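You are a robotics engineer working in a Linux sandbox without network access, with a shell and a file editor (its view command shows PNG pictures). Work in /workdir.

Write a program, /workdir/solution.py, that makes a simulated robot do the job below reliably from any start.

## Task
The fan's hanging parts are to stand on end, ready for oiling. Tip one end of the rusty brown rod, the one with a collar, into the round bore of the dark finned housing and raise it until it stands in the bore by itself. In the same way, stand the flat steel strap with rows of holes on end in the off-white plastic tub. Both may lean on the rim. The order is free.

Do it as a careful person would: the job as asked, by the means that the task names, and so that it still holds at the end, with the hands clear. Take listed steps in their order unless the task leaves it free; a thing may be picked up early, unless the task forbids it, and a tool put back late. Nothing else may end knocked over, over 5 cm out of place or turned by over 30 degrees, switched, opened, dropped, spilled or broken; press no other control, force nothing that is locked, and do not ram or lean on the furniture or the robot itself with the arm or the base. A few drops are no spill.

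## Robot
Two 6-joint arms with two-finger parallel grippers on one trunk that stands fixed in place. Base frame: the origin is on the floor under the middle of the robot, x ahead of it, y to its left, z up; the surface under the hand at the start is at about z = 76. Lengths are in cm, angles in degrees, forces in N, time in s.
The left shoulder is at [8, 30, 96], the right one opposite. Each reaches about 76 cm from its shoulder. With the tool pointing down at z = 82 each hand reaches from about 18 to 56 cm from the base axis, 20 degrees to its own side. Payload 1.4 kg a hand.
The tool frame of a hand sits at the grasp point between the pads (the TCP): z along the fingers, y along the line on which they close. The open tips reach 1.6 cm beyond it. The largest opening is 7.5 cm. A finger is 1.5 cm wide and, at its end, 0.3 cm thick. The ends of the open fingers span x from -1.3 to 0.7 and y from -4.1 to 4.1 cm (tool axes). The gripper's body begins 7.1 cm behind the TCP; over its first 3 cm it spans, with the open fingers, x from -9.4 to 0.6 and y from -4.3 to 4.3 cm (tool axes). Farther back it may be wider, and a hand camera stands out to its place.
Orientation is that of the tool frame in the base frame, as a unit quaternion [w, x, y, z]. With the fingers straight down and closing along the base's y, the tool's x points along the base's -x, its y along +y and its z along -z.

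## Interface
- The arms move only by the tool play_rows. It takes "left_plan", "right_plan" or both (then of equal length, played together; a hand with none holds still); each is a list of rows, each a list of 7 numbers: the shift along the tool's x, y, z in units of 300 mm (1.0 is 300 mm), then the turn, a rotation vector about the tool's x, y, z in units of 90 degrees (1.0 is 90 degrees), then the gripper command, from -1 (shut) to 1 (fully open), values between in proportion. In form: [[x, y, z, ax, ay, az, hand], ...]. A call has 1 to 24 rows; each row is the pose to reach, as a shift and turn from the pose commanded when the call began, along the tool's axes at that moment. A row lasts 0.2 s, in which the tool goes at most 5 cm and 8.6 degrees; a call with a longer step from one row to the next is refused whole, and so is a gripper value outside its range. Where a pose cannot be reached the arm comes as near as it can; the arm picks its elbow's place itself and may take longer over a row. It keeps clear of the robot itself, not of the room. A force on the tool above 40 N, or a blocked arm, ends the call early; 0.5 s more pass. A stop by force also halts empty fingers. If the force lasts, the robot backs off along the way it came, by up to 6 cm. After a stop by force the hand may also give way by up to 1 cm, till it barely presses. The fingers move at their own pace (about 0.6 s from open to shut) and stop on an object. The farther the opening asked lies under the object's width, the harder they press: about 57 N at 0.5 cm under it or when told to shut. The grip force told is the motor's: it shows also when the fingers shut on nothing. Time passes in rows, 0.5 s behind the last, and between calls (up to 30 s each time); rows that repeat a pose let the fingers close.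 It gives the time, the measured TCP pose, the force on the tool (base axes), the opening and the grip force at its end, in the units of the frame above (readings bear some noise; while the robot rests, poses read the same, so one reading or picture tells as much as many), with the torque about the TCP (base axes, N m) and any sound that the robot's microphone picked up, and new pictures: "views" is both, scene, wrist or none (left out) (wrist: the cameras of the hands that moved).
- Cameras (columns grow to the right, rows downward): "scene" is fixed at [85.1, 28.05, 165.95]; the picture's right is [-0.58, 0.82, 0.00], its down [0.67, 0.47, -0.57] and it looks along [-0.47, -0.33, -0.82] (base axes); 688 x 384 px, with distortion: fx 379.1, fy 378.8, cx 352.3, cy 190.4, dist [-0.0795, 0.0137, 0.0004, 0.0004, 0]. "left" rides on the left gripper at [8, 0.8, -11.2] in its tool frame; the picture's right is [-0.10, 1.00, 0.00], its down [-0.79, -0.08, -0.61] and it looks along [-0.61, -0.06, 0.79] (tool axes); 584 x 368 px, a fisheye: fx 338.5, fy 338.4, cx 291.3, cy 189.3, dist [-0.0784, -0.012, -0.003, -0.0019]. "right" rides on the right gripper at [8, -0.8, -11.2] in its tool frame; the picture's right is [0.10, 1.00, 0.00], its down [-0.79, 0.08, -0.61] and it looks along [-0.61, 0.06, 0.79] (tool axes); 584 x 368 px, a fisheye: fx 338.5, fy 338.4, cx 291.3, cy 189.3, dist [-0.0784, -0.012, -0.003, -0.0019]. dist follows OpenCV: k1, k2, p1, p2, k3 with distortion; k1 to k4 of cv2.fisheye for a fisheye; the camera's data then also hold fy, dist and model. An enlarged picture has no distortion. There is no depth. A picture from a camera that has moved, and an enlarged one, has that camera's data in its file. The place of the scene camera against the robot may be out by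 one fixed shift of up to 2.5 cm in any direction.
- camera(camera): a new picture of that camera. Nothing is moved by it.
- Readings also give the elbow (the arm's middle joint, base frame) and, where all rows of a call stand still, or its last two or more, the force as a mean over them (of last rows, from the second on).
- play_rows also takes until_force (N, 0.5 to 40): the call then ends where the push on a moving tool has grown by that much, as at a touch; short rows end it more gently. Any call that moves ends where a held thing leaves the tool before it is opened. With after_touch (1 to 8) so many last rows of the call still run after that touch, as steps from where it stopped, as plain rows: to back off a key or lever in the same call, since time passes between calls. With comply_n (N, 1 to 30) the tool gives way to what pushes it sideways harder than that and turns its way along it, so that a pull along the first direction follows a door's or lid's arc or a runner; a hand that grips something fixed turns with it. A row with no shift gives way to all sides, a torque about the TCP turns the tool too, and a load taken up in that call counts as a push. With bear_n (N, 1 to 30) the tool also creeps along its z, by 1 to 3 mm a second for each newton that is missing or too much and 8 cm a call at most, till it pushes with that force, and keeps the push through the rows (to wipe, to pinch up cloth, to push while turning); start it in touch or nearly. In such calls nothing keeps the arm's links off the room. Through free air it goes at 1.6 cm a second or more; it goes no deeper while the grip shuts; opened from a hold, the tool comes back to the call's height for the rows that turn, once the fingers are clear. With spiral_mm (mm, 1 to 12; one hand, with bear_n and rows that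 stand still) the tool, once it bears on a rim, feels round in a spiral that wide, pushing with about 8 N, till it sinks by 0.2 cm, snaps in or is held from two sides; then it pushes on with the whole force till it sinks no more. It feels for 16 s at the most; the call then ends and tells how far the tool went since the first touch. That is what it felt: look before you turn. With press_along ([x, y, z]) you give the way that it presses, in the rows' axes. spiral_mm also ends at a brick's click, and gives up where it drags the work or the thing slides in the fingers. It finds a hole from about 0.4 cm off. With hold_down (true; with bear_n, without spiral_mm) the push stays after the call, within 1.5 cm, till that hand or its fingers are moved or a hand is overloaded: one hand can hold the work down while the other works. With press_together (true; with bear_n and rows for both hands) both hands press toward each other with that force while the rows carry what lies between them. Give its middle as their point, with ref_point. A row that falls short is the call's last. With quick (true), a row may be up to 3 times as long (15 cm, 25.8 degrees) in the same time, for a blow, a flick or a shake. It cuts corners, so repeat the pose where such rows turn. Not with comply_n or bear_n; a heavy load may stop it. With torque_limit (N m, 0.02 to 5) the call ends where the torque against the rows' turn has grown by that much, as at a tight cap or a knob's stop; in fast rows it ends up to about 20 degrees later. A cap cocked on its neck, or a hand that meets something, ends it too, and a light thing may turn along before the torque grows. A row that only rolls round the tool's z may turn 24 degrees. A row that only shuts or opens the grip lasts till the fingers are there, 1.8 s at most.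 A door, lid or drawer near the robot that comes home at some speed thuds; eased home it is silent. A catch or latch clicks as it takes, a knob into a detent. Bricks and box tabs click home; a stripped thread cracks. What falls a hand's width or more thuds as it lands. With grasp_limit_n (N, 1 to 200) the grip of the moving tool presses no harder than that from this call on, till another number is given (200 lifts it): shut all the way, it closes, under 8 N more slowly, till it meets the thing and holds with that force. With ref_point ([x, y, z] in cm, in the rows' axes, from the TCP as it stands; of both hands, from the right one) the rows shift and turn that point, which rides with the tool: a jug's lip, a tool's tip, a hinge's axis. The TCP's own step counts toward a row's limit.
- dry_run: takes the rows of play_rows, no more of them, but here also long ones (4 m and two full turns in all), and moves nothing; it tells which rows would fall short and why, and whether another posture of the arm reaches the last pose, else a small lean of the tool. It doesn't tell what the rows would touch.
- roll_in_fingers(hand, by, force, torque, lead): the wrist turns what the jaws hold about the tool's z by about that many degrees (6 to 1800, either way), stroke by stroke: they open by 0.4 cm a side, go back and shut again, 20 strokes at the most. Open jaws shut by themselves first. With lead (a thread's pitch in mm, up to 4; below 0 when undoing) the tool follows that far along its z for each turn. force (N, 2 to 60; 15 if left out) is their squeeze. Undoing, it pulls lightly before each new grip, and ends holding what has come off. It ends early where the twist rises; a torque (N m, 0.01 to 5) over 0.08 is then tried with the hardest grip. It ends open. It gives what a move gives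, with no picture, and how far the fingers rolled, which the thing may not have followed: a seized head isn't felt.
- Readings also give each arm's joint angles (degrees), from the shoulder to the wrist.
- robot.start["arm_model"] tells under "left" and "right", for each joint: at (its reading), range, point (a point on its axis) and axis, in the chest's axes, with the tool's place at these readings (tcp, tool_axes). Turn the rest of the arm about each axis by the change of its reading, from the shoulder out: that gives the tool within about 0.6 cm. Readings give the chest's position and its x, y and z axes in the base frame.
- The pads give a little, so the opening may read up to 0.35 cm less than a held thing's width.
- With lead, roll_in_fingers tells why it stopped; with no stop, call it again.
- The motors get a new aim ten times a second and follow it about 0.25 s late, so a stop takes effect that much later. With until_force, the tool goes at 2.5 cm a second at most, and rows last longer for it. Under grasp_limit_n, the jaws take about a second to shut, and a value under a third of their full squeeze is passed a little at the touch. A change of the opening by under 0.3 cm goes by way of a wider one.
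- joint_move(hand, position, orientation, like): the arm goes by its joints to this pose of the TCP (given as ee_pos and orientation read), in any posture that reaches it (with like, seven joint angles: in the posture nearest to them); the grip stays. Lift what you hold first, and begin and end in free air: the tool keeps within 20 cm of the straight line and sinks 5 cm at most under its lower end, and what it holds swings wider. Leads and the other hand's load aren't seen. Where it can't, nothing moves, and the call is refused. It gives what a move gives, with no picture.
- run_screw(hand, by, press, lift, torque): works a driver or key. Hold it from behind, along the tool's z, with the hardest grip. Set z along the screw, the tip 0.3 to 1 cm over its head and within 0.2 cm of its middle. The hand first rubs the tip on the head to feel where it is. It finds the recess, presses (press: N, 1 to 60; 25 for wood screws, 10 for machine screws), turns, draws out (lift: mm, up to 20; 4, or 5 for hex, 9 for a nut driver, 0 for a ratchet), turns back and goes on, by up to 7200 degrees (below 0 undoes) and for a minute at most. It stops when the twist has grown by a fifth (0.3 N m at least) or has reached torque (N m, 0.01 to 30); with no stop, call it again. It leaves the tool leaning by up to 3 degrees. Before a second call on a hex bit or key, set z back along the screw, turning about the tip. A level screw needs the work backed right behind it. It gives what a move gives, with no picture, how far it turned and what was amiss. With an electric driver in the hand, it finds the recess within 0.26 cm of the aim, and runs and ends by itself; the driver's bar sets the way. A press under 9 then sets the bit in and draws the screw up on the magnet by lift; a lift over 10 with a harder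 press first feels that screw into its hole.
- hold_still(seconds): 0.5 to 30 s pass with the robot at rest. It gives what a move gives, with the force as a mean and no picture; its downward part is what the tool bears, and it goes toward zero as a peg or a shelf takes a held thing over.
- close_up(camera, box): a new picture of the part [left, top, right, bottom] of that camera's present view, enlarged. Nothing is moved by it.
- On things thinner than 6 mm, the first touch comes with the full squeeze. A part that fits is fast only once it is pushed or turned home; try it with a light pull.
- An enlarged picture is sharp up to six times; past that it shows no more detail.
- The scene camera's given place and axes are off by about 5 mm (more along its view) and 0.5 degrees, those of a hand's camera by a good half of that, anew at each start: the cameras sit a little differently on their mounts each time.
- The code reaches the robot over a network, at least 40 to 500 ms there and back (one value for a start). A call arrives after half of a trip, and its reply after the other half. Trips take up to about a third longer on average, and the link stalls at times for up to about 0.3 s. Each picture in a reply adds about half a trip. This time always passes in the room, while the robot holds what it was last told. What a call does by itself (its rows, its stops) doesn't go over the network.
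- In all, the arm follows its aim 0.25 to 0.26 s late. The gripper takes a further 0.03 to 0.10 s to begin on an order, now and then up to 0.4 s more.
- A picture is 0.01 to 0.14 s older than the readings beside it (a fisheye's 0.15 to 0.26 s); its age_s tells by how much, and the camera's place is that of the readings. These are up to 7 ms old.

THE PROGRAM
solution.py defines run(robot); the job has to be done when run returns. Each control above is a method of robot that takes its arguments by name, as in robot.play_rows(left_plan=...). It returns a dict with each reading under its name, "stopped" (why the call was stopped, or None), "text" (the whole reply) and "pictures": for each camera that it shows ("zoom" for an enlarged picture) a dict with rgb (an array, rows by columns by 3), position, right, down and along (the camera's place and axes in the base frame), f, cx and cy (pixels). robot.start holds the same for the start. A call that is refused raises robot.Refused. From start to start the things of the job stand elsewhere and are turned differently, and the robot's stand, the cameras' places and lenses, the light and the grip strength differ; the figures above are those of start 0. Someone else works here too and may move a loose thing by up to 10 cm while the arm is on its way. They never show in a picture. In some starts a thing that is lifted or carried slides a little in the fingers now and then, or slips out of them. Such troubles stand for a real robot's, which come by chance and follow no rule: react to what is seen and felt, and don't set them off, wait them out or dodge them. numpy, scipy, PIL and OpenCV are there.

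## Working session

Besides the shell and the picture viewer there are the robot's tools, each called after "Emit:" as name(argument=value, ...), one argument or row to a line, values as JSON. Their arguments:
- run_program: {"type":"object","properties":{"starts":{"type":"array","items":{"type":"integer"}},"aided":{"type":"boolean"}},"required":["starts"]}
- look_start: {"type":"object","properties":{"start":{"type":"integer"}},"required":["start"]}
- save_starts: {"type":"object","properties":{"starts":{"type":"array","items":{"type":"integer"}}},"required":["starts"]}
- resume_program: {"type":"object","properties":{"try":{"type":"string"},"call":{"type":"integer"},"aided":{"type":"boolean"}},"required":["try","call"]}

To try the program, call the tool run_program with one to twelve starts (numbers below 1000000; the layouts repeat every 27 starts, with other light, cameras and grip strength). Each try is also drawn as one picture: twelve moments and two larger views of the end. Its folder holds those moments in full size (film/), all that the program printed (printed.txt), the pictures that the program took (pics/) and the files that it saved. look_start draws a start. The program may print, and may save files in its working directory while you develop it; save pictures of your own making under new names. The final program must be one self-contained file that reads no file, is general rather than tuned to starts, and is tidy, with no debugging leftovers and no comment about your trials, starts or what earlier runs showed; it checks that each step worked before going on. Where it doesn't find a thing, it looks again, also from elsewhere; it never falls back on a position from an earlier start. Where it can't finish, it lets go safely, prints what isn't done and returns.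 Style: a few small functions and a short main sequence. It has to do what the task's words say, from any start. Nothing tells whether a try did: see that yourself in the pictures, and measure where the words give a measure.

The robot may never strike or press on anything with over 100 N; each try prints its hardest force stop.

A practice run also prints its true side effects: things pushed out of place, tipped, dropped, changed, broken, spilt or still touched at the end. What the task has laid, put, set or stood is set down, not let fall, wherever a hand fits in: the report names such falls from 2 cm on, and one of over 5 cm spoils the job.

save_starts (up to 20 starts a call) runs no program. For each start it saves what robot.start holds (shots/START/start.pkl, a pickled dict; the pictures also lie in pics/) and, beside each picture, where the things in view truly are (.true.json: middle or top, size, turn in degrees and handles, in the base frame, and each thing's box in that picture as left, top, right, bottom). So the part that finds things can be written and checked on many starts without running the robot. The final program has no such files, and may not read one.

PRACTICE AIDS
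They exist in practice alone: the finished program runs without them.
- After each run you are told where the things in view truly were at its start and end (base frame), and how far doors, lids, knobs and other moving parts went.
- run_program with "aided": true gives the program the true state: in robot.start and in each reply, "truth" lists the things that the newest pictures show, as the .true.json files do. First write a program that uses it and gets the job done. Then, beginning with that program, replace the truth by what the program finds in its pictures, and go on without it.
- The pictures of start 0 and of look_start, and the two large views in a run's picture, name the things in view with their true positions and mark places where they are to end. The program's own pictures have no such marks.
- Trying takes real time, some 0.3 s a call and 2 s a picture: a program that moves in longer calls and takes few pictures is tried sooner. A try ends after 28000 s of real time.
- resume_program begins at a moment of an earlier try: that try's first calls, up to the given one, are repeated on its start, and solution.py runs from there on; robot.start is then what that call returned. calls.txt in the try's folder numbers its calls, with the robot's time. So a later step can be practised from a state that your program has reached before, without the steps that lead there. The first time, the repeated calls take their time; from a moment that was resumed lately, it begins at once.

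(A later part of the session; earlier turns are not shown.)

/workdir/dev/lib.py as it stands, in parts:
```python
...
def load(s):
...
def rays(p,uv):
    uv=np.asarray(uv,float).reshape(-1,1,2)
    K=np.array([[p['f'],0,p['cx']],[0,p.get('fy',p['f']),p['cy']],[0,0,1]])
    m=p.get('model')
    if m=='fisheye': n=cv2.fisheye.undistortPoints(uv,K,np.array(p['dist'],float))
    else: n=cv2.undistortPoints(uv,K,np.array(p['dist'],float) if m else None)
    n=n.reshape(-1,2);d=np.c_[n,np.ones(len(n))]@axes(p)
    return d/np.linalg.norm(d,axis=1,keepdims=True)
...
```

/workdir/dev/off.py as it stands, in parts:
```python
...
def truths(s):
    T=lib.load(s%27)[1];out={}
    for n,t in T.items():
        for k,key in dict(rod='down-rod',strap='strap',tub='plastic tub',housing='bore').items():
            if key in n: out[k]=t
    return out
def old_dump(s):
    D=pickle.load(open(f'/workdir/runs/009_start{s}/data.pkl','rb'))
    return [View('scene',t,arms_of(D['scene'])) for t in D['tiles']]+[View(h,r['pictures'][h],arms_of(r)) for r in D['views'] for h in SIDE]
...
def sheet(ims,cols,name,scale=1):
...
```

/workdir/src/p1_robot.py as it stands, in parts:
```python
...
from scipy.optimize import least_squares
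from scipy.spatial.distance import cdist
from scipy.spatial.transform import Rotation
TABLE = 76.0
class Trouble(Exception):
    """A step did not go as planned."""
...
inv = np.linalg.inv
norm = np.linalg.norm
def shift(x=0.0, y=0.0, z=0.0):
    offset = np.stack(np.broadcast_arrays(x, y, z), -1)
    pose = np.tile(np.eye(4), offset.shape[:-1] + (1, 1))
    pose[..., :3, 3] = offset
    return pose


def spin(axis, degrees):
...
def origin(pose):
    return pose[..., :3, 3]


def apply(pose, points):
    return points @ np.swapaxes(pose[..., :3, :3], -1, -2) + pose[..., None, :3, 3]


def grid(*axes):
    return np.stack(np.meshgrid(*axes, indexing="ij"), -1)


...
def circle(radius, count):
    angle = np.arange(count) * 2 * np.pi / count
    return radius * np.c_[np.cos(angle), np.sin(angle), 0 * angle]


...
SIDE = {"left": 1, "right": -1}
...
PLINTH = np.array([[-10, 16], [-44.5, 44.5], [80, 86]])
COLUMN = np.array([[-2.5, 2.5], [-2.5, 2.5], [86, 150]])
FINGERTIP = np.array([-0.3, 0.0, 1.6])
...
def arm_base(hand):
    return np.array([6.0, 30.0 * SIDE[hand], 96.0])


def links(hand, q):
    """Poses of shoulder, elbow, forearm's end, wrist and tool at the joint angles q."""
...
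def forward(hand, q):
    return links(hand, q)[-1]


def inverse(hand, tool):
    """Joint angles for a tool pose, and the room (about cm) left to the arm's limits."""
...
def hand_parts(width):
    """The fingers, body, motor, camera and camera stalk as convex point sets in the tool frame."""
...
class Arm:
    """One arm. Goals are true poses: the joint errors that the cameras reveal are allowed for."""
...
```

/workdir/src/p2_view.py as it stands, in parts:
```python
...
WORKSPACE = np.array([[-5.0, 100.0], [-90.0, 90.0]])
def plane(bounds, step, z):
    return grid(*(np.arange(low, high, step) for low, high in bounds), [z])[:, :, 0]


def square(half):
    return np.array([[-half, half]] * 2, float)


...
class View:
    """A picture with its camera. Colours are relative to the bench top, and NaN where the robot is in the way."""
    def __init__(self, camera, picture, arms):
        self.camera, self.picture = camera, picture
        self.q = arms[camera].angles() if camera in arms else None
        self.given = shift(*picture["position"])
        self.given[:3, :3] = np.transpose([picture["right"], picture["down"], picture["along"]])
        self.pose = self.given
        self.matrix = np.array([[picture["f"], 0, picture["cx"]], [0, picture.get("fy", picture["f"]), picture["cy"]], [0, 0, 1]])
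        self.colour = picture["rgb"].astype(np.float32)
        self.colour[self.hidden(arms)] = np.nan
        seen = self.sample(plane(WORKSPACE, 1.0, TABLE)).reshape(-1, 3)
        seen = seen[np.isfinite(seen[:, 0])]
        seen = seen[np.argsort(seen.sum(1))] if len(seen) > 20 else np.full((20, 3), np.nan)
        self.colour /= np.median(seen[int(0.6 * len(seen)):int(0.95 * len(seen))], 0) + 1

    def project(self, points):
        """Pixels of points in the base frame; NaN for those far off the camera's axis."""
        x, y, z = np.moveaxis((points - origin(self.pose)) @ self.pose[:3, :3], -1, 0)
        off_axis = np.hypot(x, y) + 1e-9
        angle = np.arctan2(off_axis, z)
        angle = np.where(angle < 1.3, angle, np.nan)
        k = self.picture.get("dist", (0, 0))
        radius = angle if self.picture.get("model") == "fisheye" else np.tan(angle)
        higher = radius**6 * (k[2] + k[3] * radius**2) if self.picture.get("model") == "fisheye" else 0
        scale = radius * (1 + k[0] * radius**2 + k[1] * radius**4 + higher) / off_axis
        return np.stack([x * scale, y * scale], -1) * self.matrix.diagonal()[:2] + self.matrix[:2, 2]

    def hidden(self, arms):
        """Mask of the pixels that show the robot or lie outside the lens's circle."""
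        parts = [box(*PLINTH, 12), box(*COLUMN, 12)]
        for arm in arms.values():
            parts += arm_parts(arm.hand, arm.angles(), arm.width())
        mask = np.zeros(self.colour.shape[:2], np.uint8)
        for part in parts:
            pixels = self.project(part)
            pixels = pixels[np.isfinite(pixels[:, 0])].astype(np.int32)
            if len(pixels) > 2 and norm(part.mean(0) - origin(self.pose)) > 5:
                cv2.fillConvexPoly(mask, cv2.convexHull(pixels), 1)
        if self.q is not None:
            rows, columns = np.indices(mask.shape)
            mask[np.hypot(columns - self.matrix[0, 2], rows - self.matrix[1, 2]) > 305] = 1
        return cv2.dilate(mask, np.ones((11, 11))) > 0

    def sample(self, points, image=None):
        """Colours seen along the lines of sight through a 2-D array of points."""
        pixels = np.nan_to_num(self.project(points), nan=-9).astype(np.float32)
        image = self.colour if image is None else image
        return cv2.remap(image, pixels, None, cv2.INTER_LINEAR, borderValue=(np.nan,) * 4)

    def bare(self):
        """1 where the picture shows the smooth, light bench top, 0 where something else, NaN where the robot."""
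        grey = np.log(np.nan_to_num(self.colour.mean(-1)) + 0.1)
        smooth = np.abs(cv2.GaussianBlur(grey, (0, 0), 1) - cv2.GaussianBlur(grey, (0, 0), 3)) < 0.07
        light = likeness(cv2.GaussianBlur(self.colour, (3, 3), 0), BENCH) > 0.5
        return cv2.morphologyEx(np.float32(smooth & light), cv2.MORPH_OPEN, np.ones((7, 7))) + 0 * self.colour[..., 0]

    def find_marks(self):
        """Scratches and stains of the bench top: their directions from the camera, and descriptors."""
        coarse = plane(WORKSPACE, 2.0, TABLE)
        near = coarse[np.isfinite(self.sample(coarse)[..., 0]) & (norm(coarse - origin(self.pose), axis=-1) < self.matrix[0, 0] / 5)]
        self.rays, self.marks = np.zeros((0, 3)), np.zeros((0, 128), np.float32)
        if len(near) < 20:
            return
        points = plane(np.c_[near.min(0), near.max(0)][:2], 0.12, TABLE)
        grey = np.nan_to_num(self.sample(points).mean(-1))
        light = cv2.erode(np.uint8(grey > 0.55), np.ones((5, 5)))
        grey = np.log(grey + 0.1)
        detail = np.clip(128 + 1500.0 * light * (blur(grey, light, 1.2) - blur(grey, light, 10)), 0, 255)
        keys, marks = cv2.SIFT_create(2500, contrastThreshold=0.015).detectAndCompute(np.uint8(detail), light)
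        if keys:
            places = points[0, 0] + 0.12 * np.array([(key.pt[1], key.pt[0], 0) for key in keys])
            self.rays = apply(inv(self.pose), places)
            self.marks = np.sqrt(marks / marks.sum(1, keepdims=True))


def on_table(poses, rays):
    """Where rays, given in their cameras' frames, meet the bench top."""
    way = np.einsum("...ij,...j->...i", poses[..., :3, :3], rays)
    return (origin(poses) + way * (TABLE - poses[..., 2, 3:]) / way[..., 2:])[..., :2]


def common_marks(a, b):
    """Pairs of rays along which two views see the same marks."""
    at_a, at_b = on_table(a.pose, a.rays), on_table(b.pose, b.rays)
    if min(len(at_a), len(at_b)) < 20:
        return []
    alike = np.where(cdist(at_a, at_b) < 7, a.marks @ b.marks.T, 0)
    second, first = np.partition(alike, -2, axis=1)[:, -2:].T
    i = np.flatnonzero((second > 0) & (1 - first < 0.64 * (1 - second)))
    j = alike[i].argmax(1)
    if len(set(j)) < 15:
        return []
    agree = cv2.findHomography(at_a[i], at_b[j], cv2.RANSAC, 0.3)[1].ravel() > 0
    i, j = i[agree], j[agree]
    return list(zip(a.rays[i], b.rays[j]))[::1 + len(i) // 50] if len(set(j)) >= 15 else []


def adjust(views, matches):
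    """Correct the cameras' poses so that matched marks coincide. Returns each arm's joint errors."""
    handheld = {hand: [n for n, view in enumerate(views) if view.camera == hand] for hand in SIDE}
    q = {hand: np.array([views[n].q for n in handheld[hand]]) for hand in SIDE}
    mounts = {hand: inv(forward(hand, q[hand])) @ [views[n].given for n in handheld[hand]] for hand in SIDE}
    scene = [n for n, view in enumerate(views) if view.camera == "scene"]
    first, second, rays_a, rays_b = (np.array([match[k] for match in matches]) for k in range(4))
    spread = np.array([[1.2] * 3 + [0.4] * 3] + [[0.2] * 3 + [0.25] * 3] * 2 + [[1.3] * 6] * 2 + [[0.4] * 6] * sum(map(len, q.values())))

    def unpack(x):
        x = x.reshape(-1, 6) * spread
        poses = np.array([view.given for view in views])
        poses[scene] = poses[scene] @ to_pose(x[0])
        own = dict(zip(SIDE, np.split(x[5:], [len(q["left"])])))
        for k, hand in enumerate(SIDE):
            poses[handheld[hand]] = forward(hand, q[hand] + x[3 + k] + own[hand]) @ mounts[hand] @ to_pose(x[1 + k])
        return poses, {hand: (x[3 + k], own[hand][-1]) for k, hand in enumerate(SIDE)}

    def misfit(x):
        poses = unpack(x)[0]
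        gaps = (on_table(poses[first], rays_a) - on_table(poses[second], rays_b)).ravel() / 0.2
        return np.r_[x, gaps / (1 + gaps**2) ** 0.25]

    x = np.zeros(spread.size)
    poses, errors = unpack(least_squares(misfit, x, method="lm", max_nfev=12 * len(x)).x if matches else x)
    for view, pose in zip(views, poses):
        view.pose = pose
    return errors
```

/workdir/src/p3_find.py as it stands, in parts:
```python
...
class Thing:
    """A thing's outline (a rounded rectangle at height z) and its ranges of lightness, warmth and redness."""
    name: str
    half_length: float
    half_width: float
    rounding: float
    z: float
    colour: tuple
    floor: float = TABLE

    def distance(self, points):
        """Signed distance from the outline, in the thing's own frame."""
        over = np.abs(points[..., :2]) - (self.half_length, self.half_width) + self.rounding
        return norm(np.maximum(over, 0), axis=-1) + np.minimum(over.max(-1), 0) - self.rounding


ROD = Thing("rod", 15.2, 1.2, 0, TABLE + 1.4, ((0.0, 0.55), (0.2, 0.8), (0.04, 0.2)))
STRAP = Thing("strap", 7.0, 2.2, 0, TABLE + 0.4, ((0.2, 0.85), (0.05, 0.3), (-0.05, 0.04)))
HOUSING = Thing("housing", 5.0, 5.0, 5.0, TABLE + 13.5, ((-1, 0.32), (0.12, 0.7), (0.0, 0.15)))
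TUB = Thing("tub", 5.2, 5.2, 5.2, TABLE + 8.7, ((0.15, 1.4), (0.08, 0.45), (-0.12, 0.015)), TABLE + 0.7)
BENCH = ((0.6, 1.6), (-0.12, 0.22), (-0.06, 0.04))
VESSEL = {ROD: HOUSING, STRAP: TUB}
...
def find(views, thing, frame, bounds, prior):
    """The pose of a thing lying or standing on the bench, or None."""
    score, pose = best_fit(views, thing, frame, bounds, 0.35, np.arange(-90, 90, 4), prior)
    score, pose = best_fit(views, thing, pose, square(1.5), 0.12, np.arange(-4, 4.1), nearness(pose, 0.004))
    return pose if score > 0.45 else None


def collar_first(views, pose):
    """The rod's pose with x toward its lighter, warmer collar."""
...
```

View /workdir/pics/a.png

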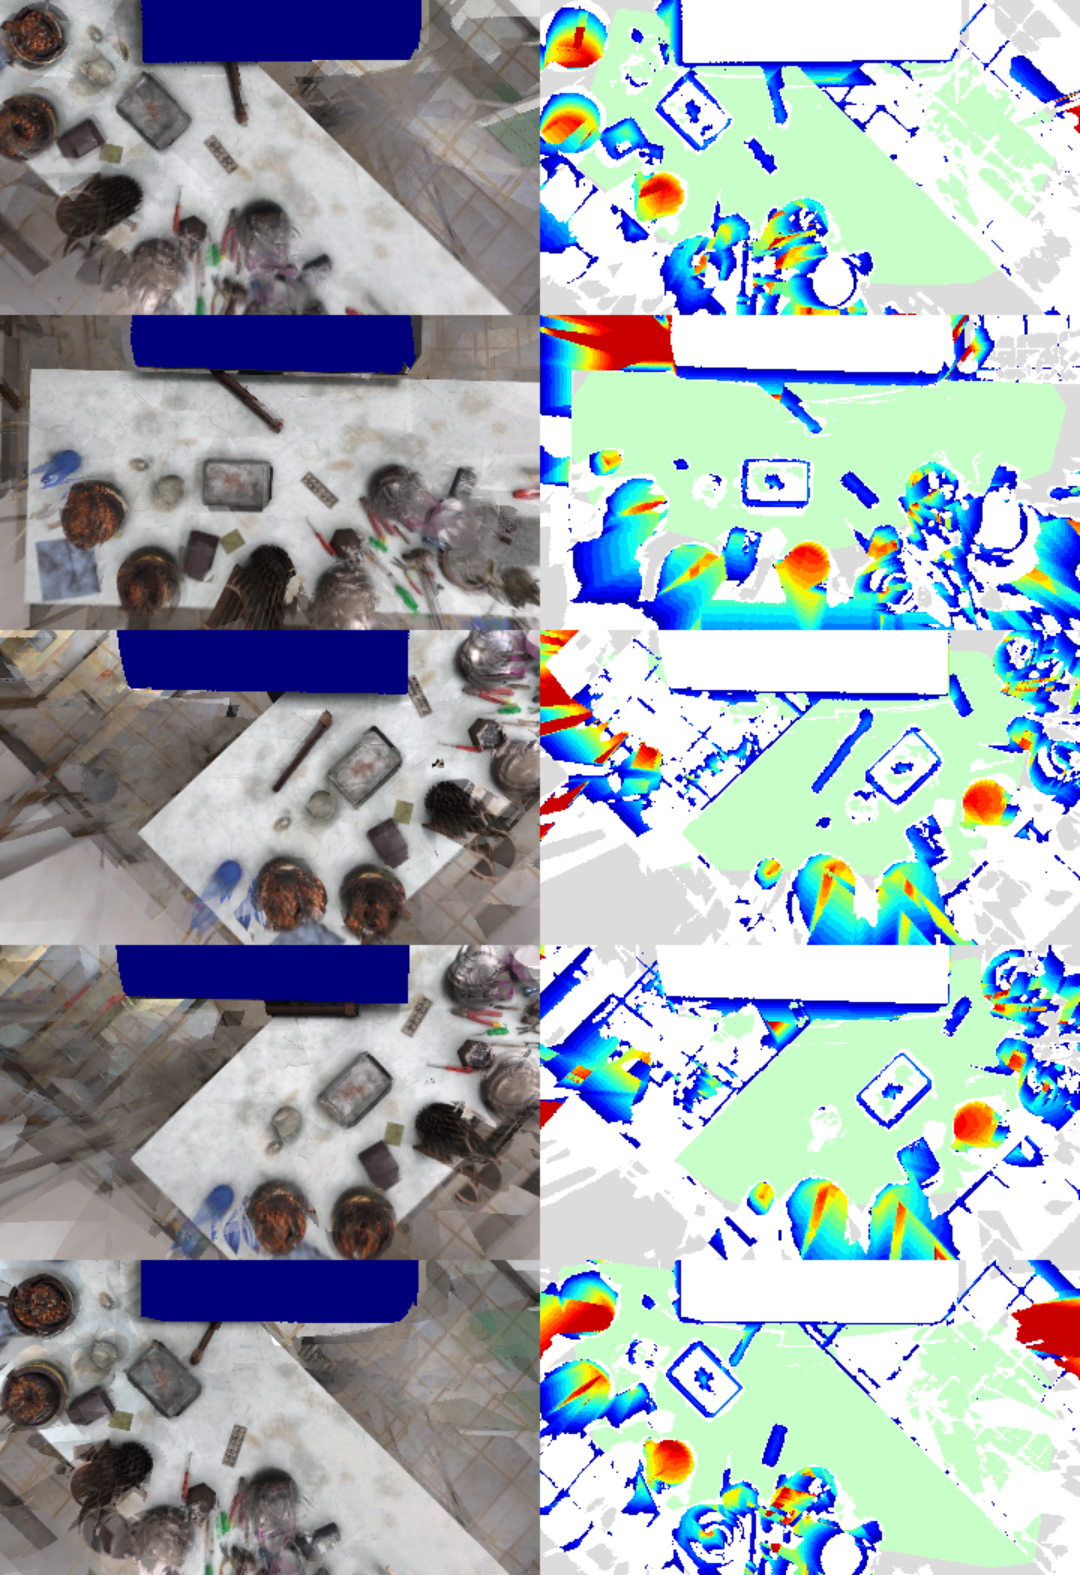

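View /workdir/pics/b.png

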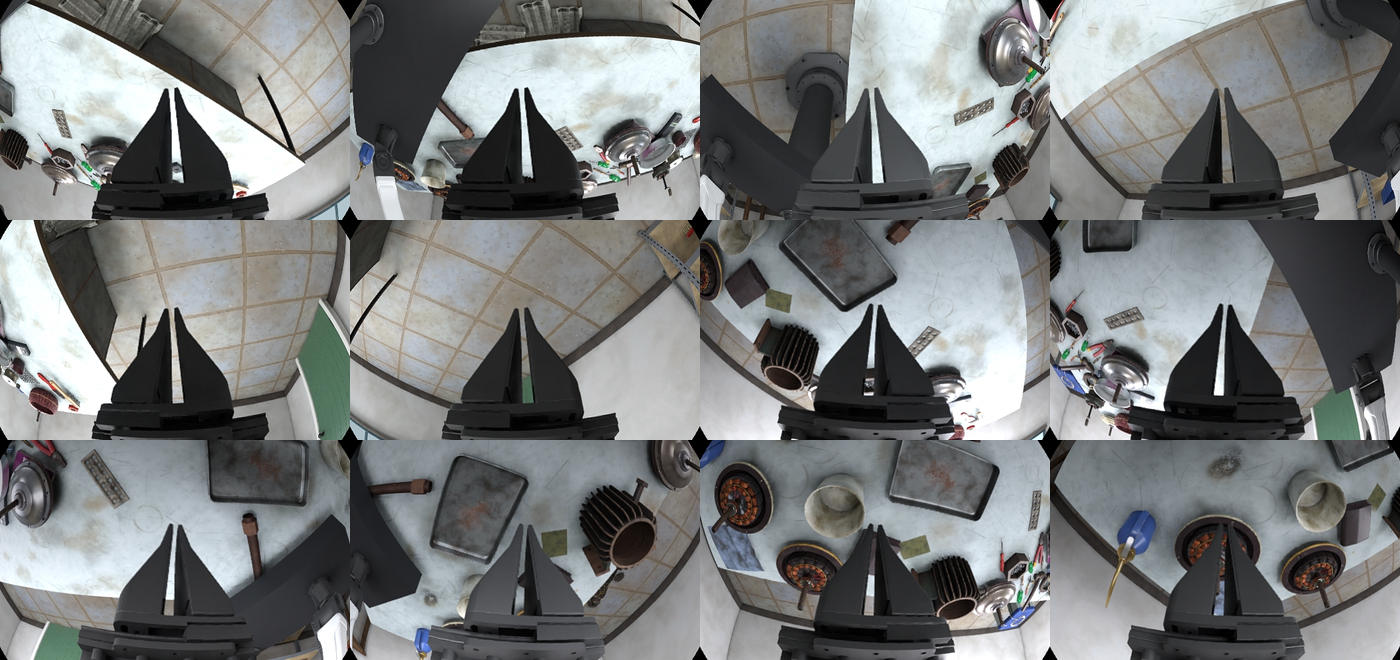

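```bash
cd /workdir/src && python3 - <<'E'
s=open('p2_view.py').read()
i=s.index('def common_marks');j=s.index('def adjust')
s=s[:i]+'''def common_marks(a, b, gate):
    """Pairs of rays along which two views see the same marks of the bench top, at most the gate apart."""
    if min(len(a.rays), len(b.rays)) < 20 or norm(origin(a.pose) - origin(b.pose)) < 4 * gate:
        return []
    at_a, at_b = on_table(a.pose, a.rays), on_table(b.pose, b.rays)
    shared = np.flatnonzero(KDTree(at_b).query(at_a)[0] < 2)
    apart = cdist(at_a[shared], at_b)
    alike = np.where(apart < 7, a.marks[shared] @ b.marks.T, 0)
    rows, j = np.arange(len(shared)), alike.argmax(1)
    first, alike[rows, j] = alike[rows, j], 0
    sure = (1 - first < 0.64 * (1 - alike.max(1))) & (apart[rows, j] < gate)
    i, j = shared[sure], j[sure]
    if len(set(j)) < 15:
        return []
    agree = cv2.findHomography(at_a[i], at_b[j], cv2.RANSAC, 0.3)[1].ravel() > 0
    i, j = i[agree], j[agree]
    if len(set(j)) < 15 or abs(at_a[i].std(0).sum() / at_b[j].std(0).sum() - 1) > 0.15:
        return []
    return list(zip(a.rays[i], b.rays[j]))[::1 + len(i) // 30]


'''+s[j:]
s=s.replace('''x, y, z = np.moveaxis((points - origin(self.pose)) @ self.pose[:3, :3], -1, 0)''','''x, y, z = np.tensordot(self.pose[:3, :3], points - origin(self.pose), (0, -1)).astype(np.float32)''')
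s=s.replace('''        k = self.picture.get("dist", (0, 0))
        radius = angle if self.picture.get("model") == "fisheye" else np.tan(angle)
        higher = radius**6 * (k[2] + k[3] * radius**2) if self.picture.get("model") == "fisheye" else 0
        scale = radius * (1 + k[0] * radius**2 + k[1] * radius**4 + higher) / off_axis
        return np.stack([x * scale, y * scale], -1) * self.matrix.diagonal()[:2] + self.matrix[:2, 2]
''','''        lens = self.picture
        radius, terms = (angle, 4) if lens.get("model") == "fisheye" else (np.tan(angle), 2)
        bulge = np.polyval(np.float32([1, *lens.get("dist", ())[:terms]])[::-1], radius * radius)
        scale = lens["f"] * radius * bulge / off_axis
        return np.stack([x * scale + lens["cx"], y * scale + lens["cy"]], -1)
''')
s=s.replace('''        self.matrix = np.array([[picture["f"], 0, picture["cx"]], [0, picture.get("fy", picture["f"]), picture["cy"]], [0, 0, 1]])
''','').replace('self.matrix[0, 2]','self.picture["cx"]').replace('self.matrix[1, 2]','self.picture["cy"]').replace('self.matrix[0, 0]','self.picture["f"]')
open('p2_view.py','w').write(s)
s=open('p1_robot.py').read()
s=s.replace('from scipy.spatial.distance','from scipy.spatial import KDTree\nfrom scipy.spatial.distance')
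open('p1_robot.py','w').write(s)
E
cat > p4_world.py <<'E'


# ---------------------------------------------------------------- what is known of the bench

CELL = 0.5


def lookout(hand, outward, roll=0):
    """Joint angles from which the hand's camera overlooks the bench; with a roll it looks back from farther out."""
    shoulder = 20 if roll else -5
    return np.array([SIDE[hand] * outward, shoulder, 91 - shoulder, 83, 0, SIDE[hand] * roll])


def lookup(chart, points):
    index = ((points[..., :2] - WORKSPACE[:, 0]) / CELL + 0.5).astype(int)
    return chart[index[..., 0].clip(0, chart.shape[0] - 1), index[..., 1].clip(0, chart.shape[1] - 1)]


def box_distance(bounds, points):
    over = np.abs(points - bounds.mean(1)) - np.ptp(bounds, axis=1) / 2
    return norm(np.maximum(over, 0), axis=-1) + np.minimum(over.max(-1), 0)


def body_distance(thing, pose, points):
    """Distance from a thing's body; a vessel's reaches from its rim down to the bench."""
    local = (points - origin(pose)) @ pose[:3, :3]
    if thing in VESSEL:
        return box_distance(np.outer([thing.half_length, thing.half_width, thing.z - TABLE], [-1, 1]), local)
    beside, above = thing.distance(local) - thing.wall, local[..., 2]
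    return np.hypot(np.maximum(beside, 0), np.maximum(above, 0)) + np.minimum(np.maximum(beside, above), 0)


class World:
    """The arms, the places of the job's things and a chart of everything else."""

    def __init__(self, robot):
        self.robot = robot
        self.arms = {hand: Arm(robot, hand) for hand in SIDE}
        self.errors = {hand: np.zeros(6) for hand in SIDE}
        self.scene = View("scene", robot.start["pictures"]["scene"], self.arms)
        self.views, self.matches, self.places, self.stood = [], [], {}, set()
        self.ceiling = np.zeros(plane(WORKSPACE, CELL, 0).shape[:2])
        self.off_bench = self.free = self.ceiling

    def snap(self, hand):
        return View(hand, self.robot.camera(camera=hand)["pictures"][hand], self.arms)

    def zoom(self, corners):
        """A list with an enlarged scene picture that holds the given pixels; empty if they are out of view."""
        low, high = np.nan_to_num([corners.min(0), corners.max(0)]).clip(0, self.scene.colour.shape[1::-1]).astype(int)
        if min(high - low) < 20:
            return []
        view = View("scene", self.robot.close_up(camera="scene", box=[*low.tolist(), *high.tolist()])["pictures"]["zoom"], self.arms)
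        view.pose = self.scene.pose
        return [view]

    def zoom_on(self, pose, radius):
        return self.zoom(self.scene.project(origin(pose) + circle(radius, 12)))

    def tiles(self):
        """Enlarged scene pictures of all that the arms could reach."""
        reach = plane(WORKSPACE, 3, TABLE).reshape(-1, 3)
        pixels = self.scene.project(reach[(reach[:, 0] > 10) & (norm(reach[:, :2], axis=1) < 85)])
        size = np.array(self.scene.colour.shape[1::-1]) / 3
        boxes = [np.array([corner - 0.04, corner + 1.04]) * size for corner in grid(range(3), range(3)).reshape(-1, 2)]
        return [view for low, high in boxes if ((pixels > low) & (pixels < high)).all(1).sum() > 12 for view in self.zoom(np.array([low, high]))]

    def register(self, views, rough=False):
        """Tie new views to the known ones, and so learn where the cameras and the hands truly are."""
        known = len(self.views)
        for view in views:
            if view.q is not None:
                view.pose = forward(view.camera, view.q + self.errors[view.camera]) @ inv(forward(view.camera, view.q)) @ view.given
            view.find_marks()
        self.views += views
        pairs = [(n, m, a, b) for (m, b), (n, a) in itertools.combinations(enumerate(self.views), 2) if n >= known and m < 24]
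        if rough:
            adjust(self.views, [(n, m, *rays) for n, m, a, b in pairs if (a.q is None) != (b.q is None) for rays in common_marks(a, b, 7)])
        self.matches += [(n, m, *rays) for n, m, a, b in pairs for rays in common_marks(a, b, 2)]
        for hand, (steady, latest) in adjust(self.views + [self.scene], self.matches).items():
            self.errors[hand] = steady
            self.arms[hand].error = steady + latest * (views[-1].camera == hand)

    def outline_bench(self):
        """Chart the distance from the stretch of bench whose marks were matched."""
        marks = np.array([on_table(self.views[n].pose, ray) for n, _, ray, _ in self.matches])
        beyond = np.ones(self.ceiling.shape, np.uint8)
        if len(marks):
            cv2.fillConvexPoly(beyond, cv2.convexHull(np.int32((marks - WORKSPACE[:, 0]) / CELL)[:, ::-1].copy()), 0)
            self.off_bench = ndimage.distance_transform_edt(beyond) * CELL

    def chart(self, views):
        """Carve away all space through which some view sees bare bench; other things may stand in what is left."""
        points = plane(WORKSPACE, CELL, TABLE)
        masks = [view.bare() for view in views]
        solid, heights = np.ones(points.shape[:2], bool), np.zeros(points.shape[:2])
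        for height in range(19):
            seen = np.array([view.sample(points + (0, 0, height), mask) for view, mask in zip(views, masks)])
            if height == 0:
                free = (seen >= 0.5).sum(0) > (seen < 0.5).sum(0)
            solid &= (seen < 0.5).any(0) & ~(seen >= 0.5).any(0)
            heights += solid
        for thing, pose in self.places.items():
            if thing not in self.stood and thing is not HOUSING:
                own = thing.distance(apply(inv(pose), points)) < (2 if thing is ROD else 1.2)
                heights[own], free[own] = 0, True
        heights[box_distance(PLINTH, points + (0, 0, 7)) < 5] = 0
        cone = -2.5 * norm(plane(square(3) + (0, CELL), CELL, 0), axis=-1)
        self.ceiling = ndimage.grey_dilation(np.where(heights > 0, TABLE + heights + 0.5, TABLE - 20), structure=cone)
        self.free = ndimage.distance_transform_edt(ndimage.binary_closing(free, iterations=1) & (self.off_bench < 1)) * CELL

    def room(self, points, but=()):
        """Distances from what is surely there (the plinth, the job's things) and from what the chart only suspects."""
        sure = [box_distance(PLINTH, points), box_distance(COLUMN, points)]
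        sure += [body_distance(thing, pose, points) for thing, pose in self.places.items() if thing not in but]
        return np.min(sure, 0), (points[..., 2] - lookup(self.ceiling, points)) / 1.5
E
python3 - <<'E'
s=open('/workdir/src/p3_find.py').read()
s=s.replace('''    floor: float = TABLE
''','''    floor: float = TABLE
    wall: float = 0.0
''').replace("(0.0, 0.15)))","(0.0, 0.15)), TABLE, 2.7)").replace("TABLE + 0.7)","TABLE + 0.7, 0.3)")
open('/workdir/src/p3_find.py','w').write(s)
E
cat > p5_plan.py <<'E'


# ---------------------------------------------------------------- planning

HOVER = 8.0
IMPOSSIBLE = 100.0
HANDOVER = 6.0


@dataclass
class Grasp:
    hand: str
    tool: np.ndarray        # the tool's pose in the thing's frame
    turned: int             # 180 if the hand faces the thing's other end
    offset: float           # from the thing's middle to the fingertips, away from the foot
    cost: float
    for_standing: bool


@dataclass
class Stand:
    """How a held thing goes into its vessel. Its x axis points to the foot."""
    thing: Thing
    droop: float            # how far the foot is let sink in the fingers at the lift
    facing: float           # bearing of the hand from the thing
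    leaning: float          # bearing toward which the top leans
    entry_tilt: float

    def pose(self, vessel, height, tilt=None):
        """The thing's pose with its foot so high over the vessel's floor; it rises toward upright on the way down."""
        depth, (low_tilt, _, aside) = VESSEL[self.thing].z - VESSEL[self.thing].floor, LEAN[self.thing]
        share = np.clip(height / (depth + 1), 0, 1)
        tilt = low_tilt + (self.entry_tilt - low_tilt) * share**2 if tilt is None else tilt
        foot = shift(*origin(vessel)) @ spin("z", self.leaning) @ shift(x=aside * (1 - share), z=height - depth)
        return foot @ spin("y", tilt) @ spin("z", self.facing - self.leaning) @ spin("y", 90) @ shift(x=-self.thing.half_length)


LEAN = {ROD: (7, 13, 0.0), STRAP: (12, 21, 0.6)}    # tilt at the touch, tilt at the release, foot's way off the middle


def opening(thing):
    return min(2 * thing.half_width + 3, 7.0)


def spine(thing):
    """Points that span a thing, in its frame."""
    return grid(np.linspace(-1, 1, 9) * thing.half_length, np.array([-1, 1]) * thing.half_width, [0]).reshape(-1, 3)


def drooped(tool, droop):
    """The tool's pose in the thing's frame after the thing has swung about the fingertips."""
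    return tool @ shift(*FINGERTIP) @ spin("y", droop) @ shift(*-FINGERTIP)


def strain(room, wanted, needed=-np.inf):
    return (np.clip(wanted - room, 0, 3 * wanted) / wanted) ** 2 + IMPOSSIBLE * (room < needed)


def hand_cost(world, hand, tools, width, but, reach=0.5, over_bench=None):
    """How awkward tool poses are: near the arm's limits, or near something."""
    q, spare = inverse(hand, tools)
    cost = 3 * strain(spare, reach + 3, reach) + (q[..., 4] / 90) ** 2
    ok = cost < IMPOSSIBLE
    points = apply(tools[ok], np.concatenate(hand_parts(width)))
    _, elbow, forearm, wrist, _ = (origin(link) for link in links(hand, q[ok]))
    points = np.concatenate([points, np.stack([wrist, forearm, (elbow + forearm) / 2], 1)], 1)
    girth = np.r_[np.zeros(points.shape[1] - 3), 4.5, 4.5, 4.5]
    sure, suspected = (room - girth for room in world.room(points, but))
    if over_bench:
        sure = np.minimum(sure, points[..., 2] - girth - TABLE)
    cost[ok] += 6 * strain(sure.min(1), 3, 0.6) + 3 * strain(suspected.min(1), 2.5)
    return cost


def grasps(thing):
    """All the ways in which a hand might take a lying thing."""
    offsets, sideways = ((-11, -7, -3, 0, 4, 7, 11), (-35, -18, 0, 18, 35)) if thing is ROD else ((-4, 0, 4.7), (0,))
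    for hand, turned, offset, pitch, side in itertools.product(SIDE, (0, 180), offsets, (-20, 0, 12, 24), sideways):
        tips = shift(x=-offset, z=TABLE - thing.z + 1.2 * abs(np.tan(np.radians(side))))
        tool = spin("z", turned) @ tips @ spin("x", 180 + side) @ spin("y", pitch) @ shift(*-FINGERTIP)
        cost = (pitch / (35 if thing is ROD else 22)) ** 2 + (side / 15) ** 2 + (offset / 7) ** 2 * (thing is ROD)
        yield Grasp(hand, tool, turned, offset, cost, 3 < offset < 8 and not side and (thing is STRAP or not turned))


def grasp_cost(world, thing, poses, grasp):
    tools = poses @ grasp.tool
    both = np.stack([tools, tools @ shift(z=-HOVER)])
    return hand_cost(world, grasp.hand, both, opening(thing), [thing]).max(0) + grasp.cost


def best_stand(world, thing, grasp):
    """The cheapest way to stand the thing up from this grasp, and its cost."""
    vessel = world.places[VESSEL[thing]]
    depth = VESSEL[thing].z - VESSEL[thing].floor
    x, y, _ = arm_base(grasp.hand) - origin(vessel)
    leans, droops, tilts = (range(0, 360, 45), (0,), (8, 20)) if thing is ROD else ((0, 180), (0, 30, 45), (12, 24))
    choices = np.array(list(itertools.product(droops, np.degrees(np.arctan2(y, x)) + np.arange(-90, 91, 10), leans, tilts))).T
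    choices[2] += choices[1]
    stands = Stand(thing, *choices)
    held = drooped(spin("z", grasp.turned) @ grasp.tool, stands.droop)
    leaning = stands.pose(vessel, 0, LEAN[thing][1]) @ held
    path = [stands.pose(vessel, height) @ held for height in (depth + 5, depth / 2, 0)] + [leaning, leaning @ shift(z=-7)]
    costs = hand_cost(world, grasp.hand, np.stack(path), 2 * thing.half_width + 2, [thing], 2, True)
    costs = costs.max(0) + costs.mean(0) / 2 + (stands.entry_tilt / 30) ** 2 + 1.0 * (stands.droop > 0)
    return costs.min(), Stand(thing, *choices[:, costs.argmin()])


def pinned(thing, poses):
    """Whether the thing lies too close to the plinth to be lifted."""
    over = apply(poses, spine(thing))
    over[..., 2] = PLINTH[2].mean()
    return box_distance(PLINTH, over).min(-1) < 2


def between(start, end, share):
    """Poses on the bench that lead from one to another."""
    turn = (heading(end) - heading(start) + 180) % 360 - 180
    place = origin(start) + np.multiply.outer(share, origin(end) - origin(start))
    return shift(*np.moveaxis(place, -1, 0)) @ spin("z", heading(start) + np.multiply.outer(share, turn))


def heading(pose):
    return np.degrees(np.arctan2(pose[..., 1, 0], pose[..., 0, 0]))


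def spots(world, thing):
    """Poses on bare bench, clear of everything, where the thing could be put down; many are near where it lies."""
    now, chance = world.places[thing], np.random.default_rng(0)
    far = shift(*chance.uniform((15, -60), (62, 60), (4000, 2)).T, thing.z) @ spin("z", chance.uniform(0, 360, 4000))
    near = shift(*chance.normal(0, 9, (2, 1500))) @ now @ spin("z", chance.normal(0, 25, 1500))
    picks = []
    for poses, count in ((far, 300), (near, 120)):
        points = apply(poses, spine(thing))
        clear = (lookup(world.free, points).min(1) > 2) & (world.room(points, [thing])[0].min(1) > 3.5) & ~pinned(thing, poses)
        picks.append(poses[clear][:count])
    return np.concatenate(picks)


def slide_cost(world, thing, ends):
    """How awkward it is to slide the thing straight to these poses."""
    points = apply(between(world.places[thing], ends, np.linspace(0.15, 1, 8)), spine(thing))
    sure, suspected = world.room(points, [thing])
    return (6 * strain(sure.min((0, 2)), 1.5, 0.3) + 4 * strain(suspected.min(2), 1).mean(0)
            + norm(np.diff(points, axis=0), axis=-1).sum(0).max(1) / 8)


def plan(world, thing):
    """The next move for a lying thing: a grasp, and either a way to stand it up or a better spot to put it."""
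    now, options = world.places[thing], list(grasps(thing))
    stuck = pinned(thing, now)
    stands = [best_stand(world, thing, grasp) if grasp.for_standing else (np.inf, None) for grasp in options]
    finish = np.array([cost for cost, _ in stands])
    take = np.array([grasp_cost(world, thing, now[None], grasp)[0] for grasp in options])
    best = np.argmin(take + finish)
    cheapest = (np.inf if stuck else take[best] + finish[best], options[best], stands[best][1])
    if cheapest[0] > HANDOVER:
        places = spots(world, thing)
        useful = (finish < IMPOSSIBLE) | (take < IMPOSSIBLE) | [grasp.cost < 0.5 for grasp in options]
        hold = np.array([grasp_cost(world, thing, places, grasp) if use else np.full(len(places), np.inf) for grasp, use in zip(options, useful)])
        rest = (hold + finish[:, None]).min(0)
        rest = np.minimum(rest, (hold + HANDOVER + (hold + rest).min(1, keepdims=True)).min(0))
        way = slide_cost(world, thing, places) if stuck else norm(origin(places) - origin(now), axis=1) / 40
        total = take[:, None] + HANDOVER + way + hold + rest
        if total.size and total.min() < cheapest[0]:
            best, spot = np.unravel_index(total.argmin(), total.shape)
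            cheapest = (total.min(), options[best], places[spot])
    if cheapest[0] >= IMPOSSIBLE:
        raise Trouble(f"no way is seen to take the {thing.name} to the {VESSEL[thing].name}")
    return cheapest
E
cd ../dev && cat > v9.py <<'E'
from off import *
warnings.simplefilter('ignore')
class FW(World):
    def __init__(s,scene):
        s.arms={h:type('A',(),{})() for h in SIDE};s.views,s.matches,s.places,s.stood=[],[],{},set();s.errors={h:np.zeros(6) for h in SIDE};s.scene=scene
        s.ceiling=np.zeros(plane(WORKSPACE,CELL,0).shape[:2]);s.off_bench=s.free=s.ceiling
if __name__=='__main__':
  ims=[]
  for s in [28,29,30,45,47]:
    V,sc=pickle.load(open(f'/workdir/runs/010_start{s}/views.pkl','rb'))
    t=time.time();w=FW(sc);w.register(V,True);w.outline_bench();t1=time.time()
    cnt=np.zeros(len(V),int)
    for i,j,a,b in w.matches: cnt[[i,j]]+=1
    g=np.array([norm(on_table(V[i].pose,a)-on_table(V[j].pose,b)) for i,j,a,b in w.matches])
    print(s,'%.1f'%(t1-t),cnt,np.percentile(g,[50,90,99,100]),w.errors)
    T=truths(s);out=''
    for th in (ROD,STRAP,HOUSING,TUB):
        t=T[th.name];c=np.array(t.get('centre',t.get('top'))[:2])
        p=find(V,th,shift(z=th.z),WORKSPACE,lambda p:0)
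        if th is ROD: p=collar_first(V,p)
        w.places[th]=p
        out+=f' | {th.name} {p[:2,3]-c} '+('' if th.rounding else '%.1f'%((heading(p)-t['yaw']-(180 if th is ROD else 90)+90)%360-90))
    t2=time.time();w.chart(V);print(out,'%.1f %.1f'%(t2-t1,time.time()-t2))
    H=np.clip(w.ceiling-76,0,20);P=plane(WORKSPACE,CELL,TABLE)
    o=cv2.applyColorMap(np.uint8(H*12.5),cv2.COLORMAP_JET)[...,::-1].copy();o[H==0]=255;o[w.free>2]=(200,255,200)
    ims+=[o];w.arms=None;pickle.dump(w.__dict__,open(f'/tmp/w{s}.pkl','wb'))
  sheet(ims,2,'a.png',1.5)
E
python3 v9.py
```

```text
28 10.5 [276 245 244  95 203   0 308 307 277 165 216  63   0  19   0   0 204 132   0 229  19] [0.08 0.19 0.3  0.79] {'left': array([-0.37, -0.04, -0.05, -2.52, -0.44, -0.12]), 'right': array([-0.27,  0.01, -0.02, -1.69,  0.48,  1.85])}
 | rod [1.05 0.08] -1.0 | strap [ 0.9  -0.31] 180.0 | housing [ 0.81 -0.14]  | tub [0.62 0.03]  13.4 3.7
29 15.0 [327 313 271 203 260 113 375 238 327 249 293 160   0 138 104   0 276 175  54 172   0] [0.06 0.17 0.3  1.2 ] {'left': array([-0.91, -0.32, -0.15, -3.14, -0.56,  5.12]), 'right': array([-1.57,  0.45,  0.32,  0.27,  0.88,  0.08])}
 | rod [ 0.46 -0.38] -2.0 | strap [ 1.02 -1.3 ] -2.0 | housing [ 0.54 -1.73]  | tub [-0.14 -1.28]  13.8 3.0
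30 12.5 [346 252 311 159 201 170 267 266 247  69 222   0   0 196 212   0 193 123   0  76   0] [0.07 0.19 0.32 1.44] {'left': array([-1.31,  0.05, -1.12, -1.77,  0.28, -0.96]), 'right': array([-0.12,  0.44,  0.74, -0.94, -1.55,  2.32])}
 | rod [ 0.94 -0.4 ] -1.0 | strap [ 1.76 -0.17] 179.0 | housing [ 1.74 -0.78]  | tub [ 1.21 -0.71]  17.9 4.1
45 14.4 [321 257 332 170 235 123 266 270 306 109 232   0   0 200 167   0 242 146   0  68   0] [0.07 0.18 0.29 0.5 ] {'left': array([-0.91, -0.48,  0.15, -1.02, -0.13, -2.6 ]), 'right': array([-0.56,  1.16, -0.4 ,  1.44,  0.77,  2.11])}
 | rod [ 0.29 -0.29] -1.0 | strap [ 0.77 -0.26] -1.0 | housing [ 0.69 -0.66]  | tub [ 0.23 -0.62]  16.4 4.1
47 17.5 [318 317 310  88 225   0 374 273 315 198 258 133   0   0  28 138 230 127 166 214  16] [0.06 0.16 0.28 1.89] {'left': array([-1.17, -0.47,  0.37, -2.05,  0.74,  2.29]), 'right': array([-0.38,  0.4 , -0.15,  0.51, -0.76, -0.82])}
 | rod [ 0.33 -0.06] -2.0 | strap [ 0.04 -0.75] -1.0 | housing [-0.46 -0.47]  | tub [-0.39 -0.13]  19.5 4.3
```

View /workdir/pics/a.png

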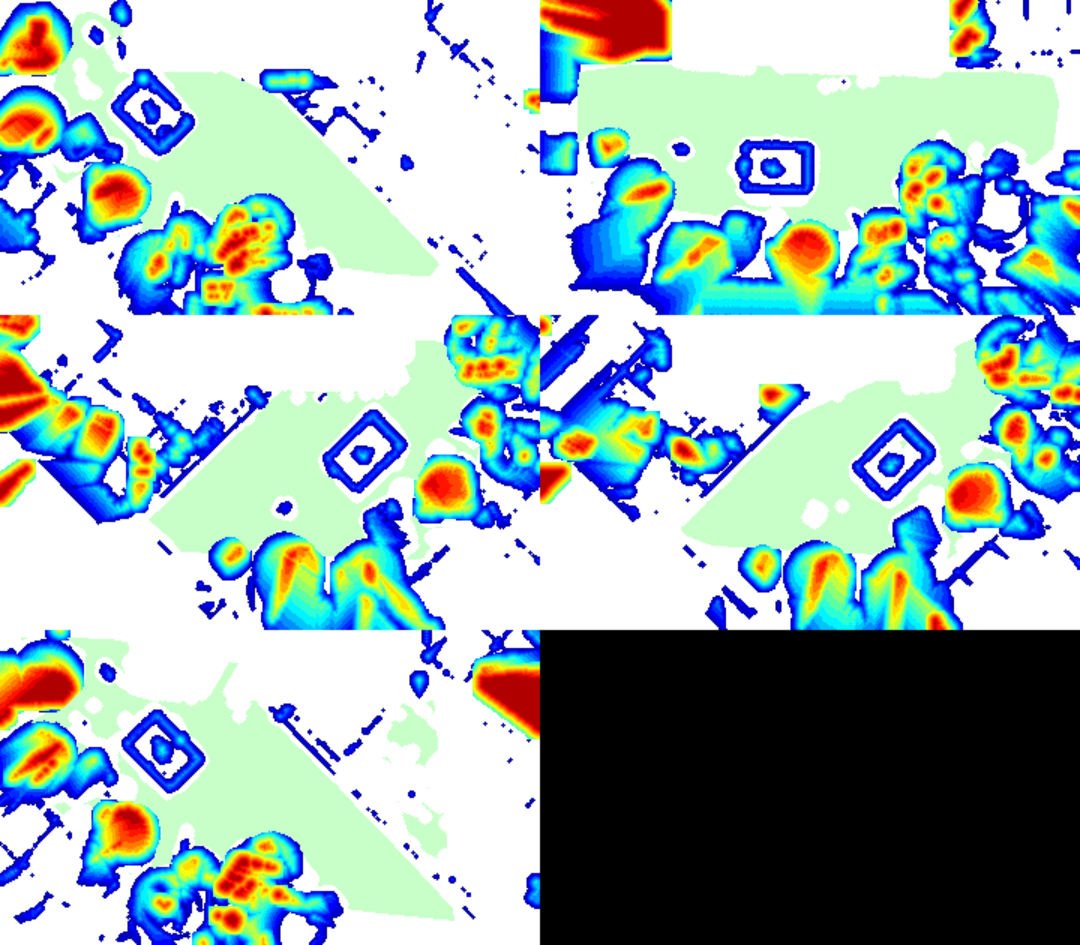

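```bash
cd /workdir/src && python3 - <<'E'
s=open('p4_world.py').read()
s=s.replace('''        marks = np.array([on_table(self.views[n].pose, ray) for n, _, ray, _ in self.matches])
''','''        marks = [(on_table(self.views[n].pose, a), on_table(self.views[m].pose, b)) for n, m, a, b in self.matches]
        marks = np.array([a for a, b in marks if norm(a - b) < 0.2])
''')
s=s.replace('''        self.free = ndimage.distance_transform_edt(ndimage.binary_closing(free, iterations=1) & (self.off_bench < 1)) * CELL
''','''        patches = ndimage.label(free & (self.off_bench < 1))[0]
        bench = patches == 1 + np.bincount(patches.ravel(), minlength=2)[1:].argmax()
        self.free = ndimage.distance_transform_edt(ndimage.binary_closing(bench)) * CELL
''')
open('p4_world.py','w').write(s)
E
cd ../dev && cat > v10.py <<'E'
from v9 import *
import os
def build(s):
    f=f'/tmp/w{s}.pkl';w=FW(None)
    if os.path.exists(f): w.__dict__=pickle.load(open(f,'rb'));return w
    V=old_dump(s);V=V[9:]+V[:9];w=FW(V[-1]);w.scene=__import__('copy').copy(V[-1]);w.register(V,True);w.outline_bench()
    for th in (ROD,STRAP,HOUSING,TUB):
        p=find(V,th,shift(z=th.z),WORKSPACE,lambda p:-1.*(lookup(w.off_bench,p)>14))
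        w.places[th]=collar_first(V,p) if th is ROD else p
    w.chart(V);w.arms=None;w.views=[];pickle.dump(w.__dict__,open(f,'wb'));return w
def desc(g): 
    e=Rotation.from_matrix((spin('x',180)@spin('z',g.turned)@g.tool)[:3,:3]).as_euler('XYZ',degrees=True)
    return f'{g.hand[0]} turn{g.turned} off{g.offset} side{e[0]:.0f} pitch{e[1]:.0f}'
if __name__=='__main__':
  for s in map(int,sys.argv[1:]):
    w=build(s)
    for th in (ROD,STRAP):
        for k in range(4):
            t=time.time()
            try: c,g,nx=plan(w,th)
            except Trouble as e: print(s,th.name,'FAIL',e);break
            st=isinstance(nx,Stand)
            if st:
                x,y,_=arm_base(g.hand)-origin(w.places[VESSEL[th]]);b=np.degrees(np.arctan2(y,x))
                d=f'STAND dist{np.hypot(x,y):.0f} droop{nx.droop:.0f} face{nx.facing-b:.0f} lean{nx.leaning-nx.facing:.0f} entry{nx.entry_tilt:.0f}'
            else: d=f"{'SLIDE' if pinned(th,w.places[th]) else 'RELAY'} {origin(w.places[th])[:2].round(0)} {heading(w.places[th]):.0f} -> {origin(nx)[:2].round(0)} {heading(nx):.0f}"
            print(s,th.name,f'cost {c:.1f}',desc(g),d,'%.1fs'%(time.time()-t))
            if st: w.places[th]=nx.pose(w.places[VESSEL[th]],0,LEAN[th][1]);break
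            w.places[th]=nx
E
python3 v10.py 28 29 30 45 47 7 8 16 22 24 26
```

```text
28 rod cost 12.6 r turn180 off7 side-0 pitch0 SLIDE [ 21. -13.] 12 -> [ 30. -10.] 81 5.8s
28 rod cost 2.0 r turn0 off7 side-0 pitch24 STAND dist57 droop0 face10 lean315 entry8 2.7s
28 strap cost 2.7 r turn180 off4.7 side-0 pitch-20 STAND dist29 droop45 face30 lean180 entry12 1.1s
29 rod cost 11.6 l turn180 off7 side-0 pitch0 SLIDE [23. -8.] 49 -> [33. -4.] 54 10.5s
29 rod cost 2.4 l turn0 off7 side-0 pitch0 STAND dist78 droop0 face0 lean0 entry20 1.7s
29 strap cost 7.6 l turn180 off-4 side-0 pitch0 RELAY [53. 16.] 46 -> [36.  7.] -21 2.9s
29 strap cost 1.0 r turn0 off4.7 side-0 pitch0 STAND dist47 droop0 face0 lean180 entry12 1.1s
30 rod cost 1.1 l turn0 off7 side-0 pitch0 STAND dist54 droop0 face0 lean270 entry8 2.9s
30 strap cost 7.6 l turn180 off4.7 side-0 pitch0 SLIDE [17. 49.] 26 -> [19. 51.] 17 3.1s
30 strap cost 1.2 l turn180 off4.7 side-0 pitch12 STAND dist48 droop0 face0 lean180 entry12 1.3s
45 rod FAIL no way is seen to take the rod to the housing
45 strap cost 1.1 l turn180 off4.7 side-0 pitch0 STAND dist53 droop0 face0 lean180 entry12 1.4s
47 rod cost 14.7 r turn180 off4 side-0 pitch12 SLIDE [ 17. -19.] -30 -> [ 30. -10.] 81 4.4s
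47 rod cost 4.0 r turn0 off7 side-0 pitch12 STAND dist59 droop0 face10 lean270 entry8 3.1s
47 strap cost 9.1 r turn180 off-4 side-0 pitch-20 RELAY [ 57. -13.] -19 -> [ 54. -13.] -45 2.3s
47 strap cost 1.3 r turn0 off4.7 side-0 pitch12 STAND dist33 droop0 face-20 lean180 entry12 1.0s
7 rod cost 1.8 r turn0 off7 side-0 pitch12 STAND dist57 droop0 face0 lean225 entry8 2.6s
7 strap cost 13.2 r turn180 off4.7 side-0 pitch-20 STAND dist33 droop45 face0 lean180 entry12 1.8s
8 rod cost 9.2 r turn180 off-3 side-0 pitch0 RELAY [ 55. -20.] 79 -> [34.  4.] 100 3.2s
8 rod cost 1.3 l turn0 off7 side-0 pitch0 STAND dist71 droop0 face0 lean315 entry8 1.9s
8 strap cost 8.7 l turn0 off-4 side-0 pitch0 RELAY [44. 16.] 72 -> [40.  6.] 123 2.1s
8 strap cost 2.4 r turn0 off4.7 side-0 pitch0 STAND dist76 droop30 face0 lean0 entry24 0.3s
16 rod cost 12.3 l turn0 off-3 side18 pitch0 RELAY [28. 16.] 97 -> [37. 18.] 106 4.1s
16 rod cost 1.4 l turn0 off7 side-0 pitch0 STAND dist65 droop0 face-10 lean270 entry8 1.8s
16 strap cost 1.6 l turn180 off4.7 side-0 pitch0 STAND dist64 droop45 face10 lean0 entry12 0.5s
22 rod cost 2.1 l turn0 off7 side-0 pitch0 STAND dist52 droop0 face-20 lean270 entry8 2.9s
22 strap cost 4.3 l turn180 off4.7 side-0 pitch0 STAND dist47 droop0 face10 lean180 entry12 1.4s
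24 rod cost 8.2 r turn180 off-3 side-0 pitch0 RELAY [46. -7.] 79 -> [39.  5.] 83 9.6s
24 rod cost 1.5 l turn0 off7 side-0 pitch0 STAND dist73 droop0 face0 lean315 entry20 2.3s
24 strap cost 26.8 l turn0 off4.7 side-0 pitch12 RELAY [57. 13.] 46 -> [44.  3.] 28 1.8s
24 strap cost 5.1 r turn180 off4.7 side-0 pitch-20 STAND dist78 droop45 face0 lean0 entry24 0.4sTraceback (most recent call last):
    m, n = a.shape[-2:]
    ^^^^
ValueError: not enough values to unpack (expected 2, got 0)

During handling of the above exception, another exception occurred:

Traceback (most recent call last):
  File "/workdir/dev/v10.py", line 16, in <module>
    w=build(s)
  File "/workdir/dev/v10.py", line 10, in build
    w.chart(V);w.arms=None;w.views=[];pickle.dump(w.__dict__,open(f,'wb'));return w
    ~~~~~~~^^^
  File "/workdir/dev/work.py", line 592, in chart
    own = thing.distance(apply(inv(pose), points)) < (2 if thing is ROD else 1.2)
                               ~~~^^^^^^
numpy.linalg.LinAlgError: 0-dimensional array given. Array must be at least two-dimensional
```

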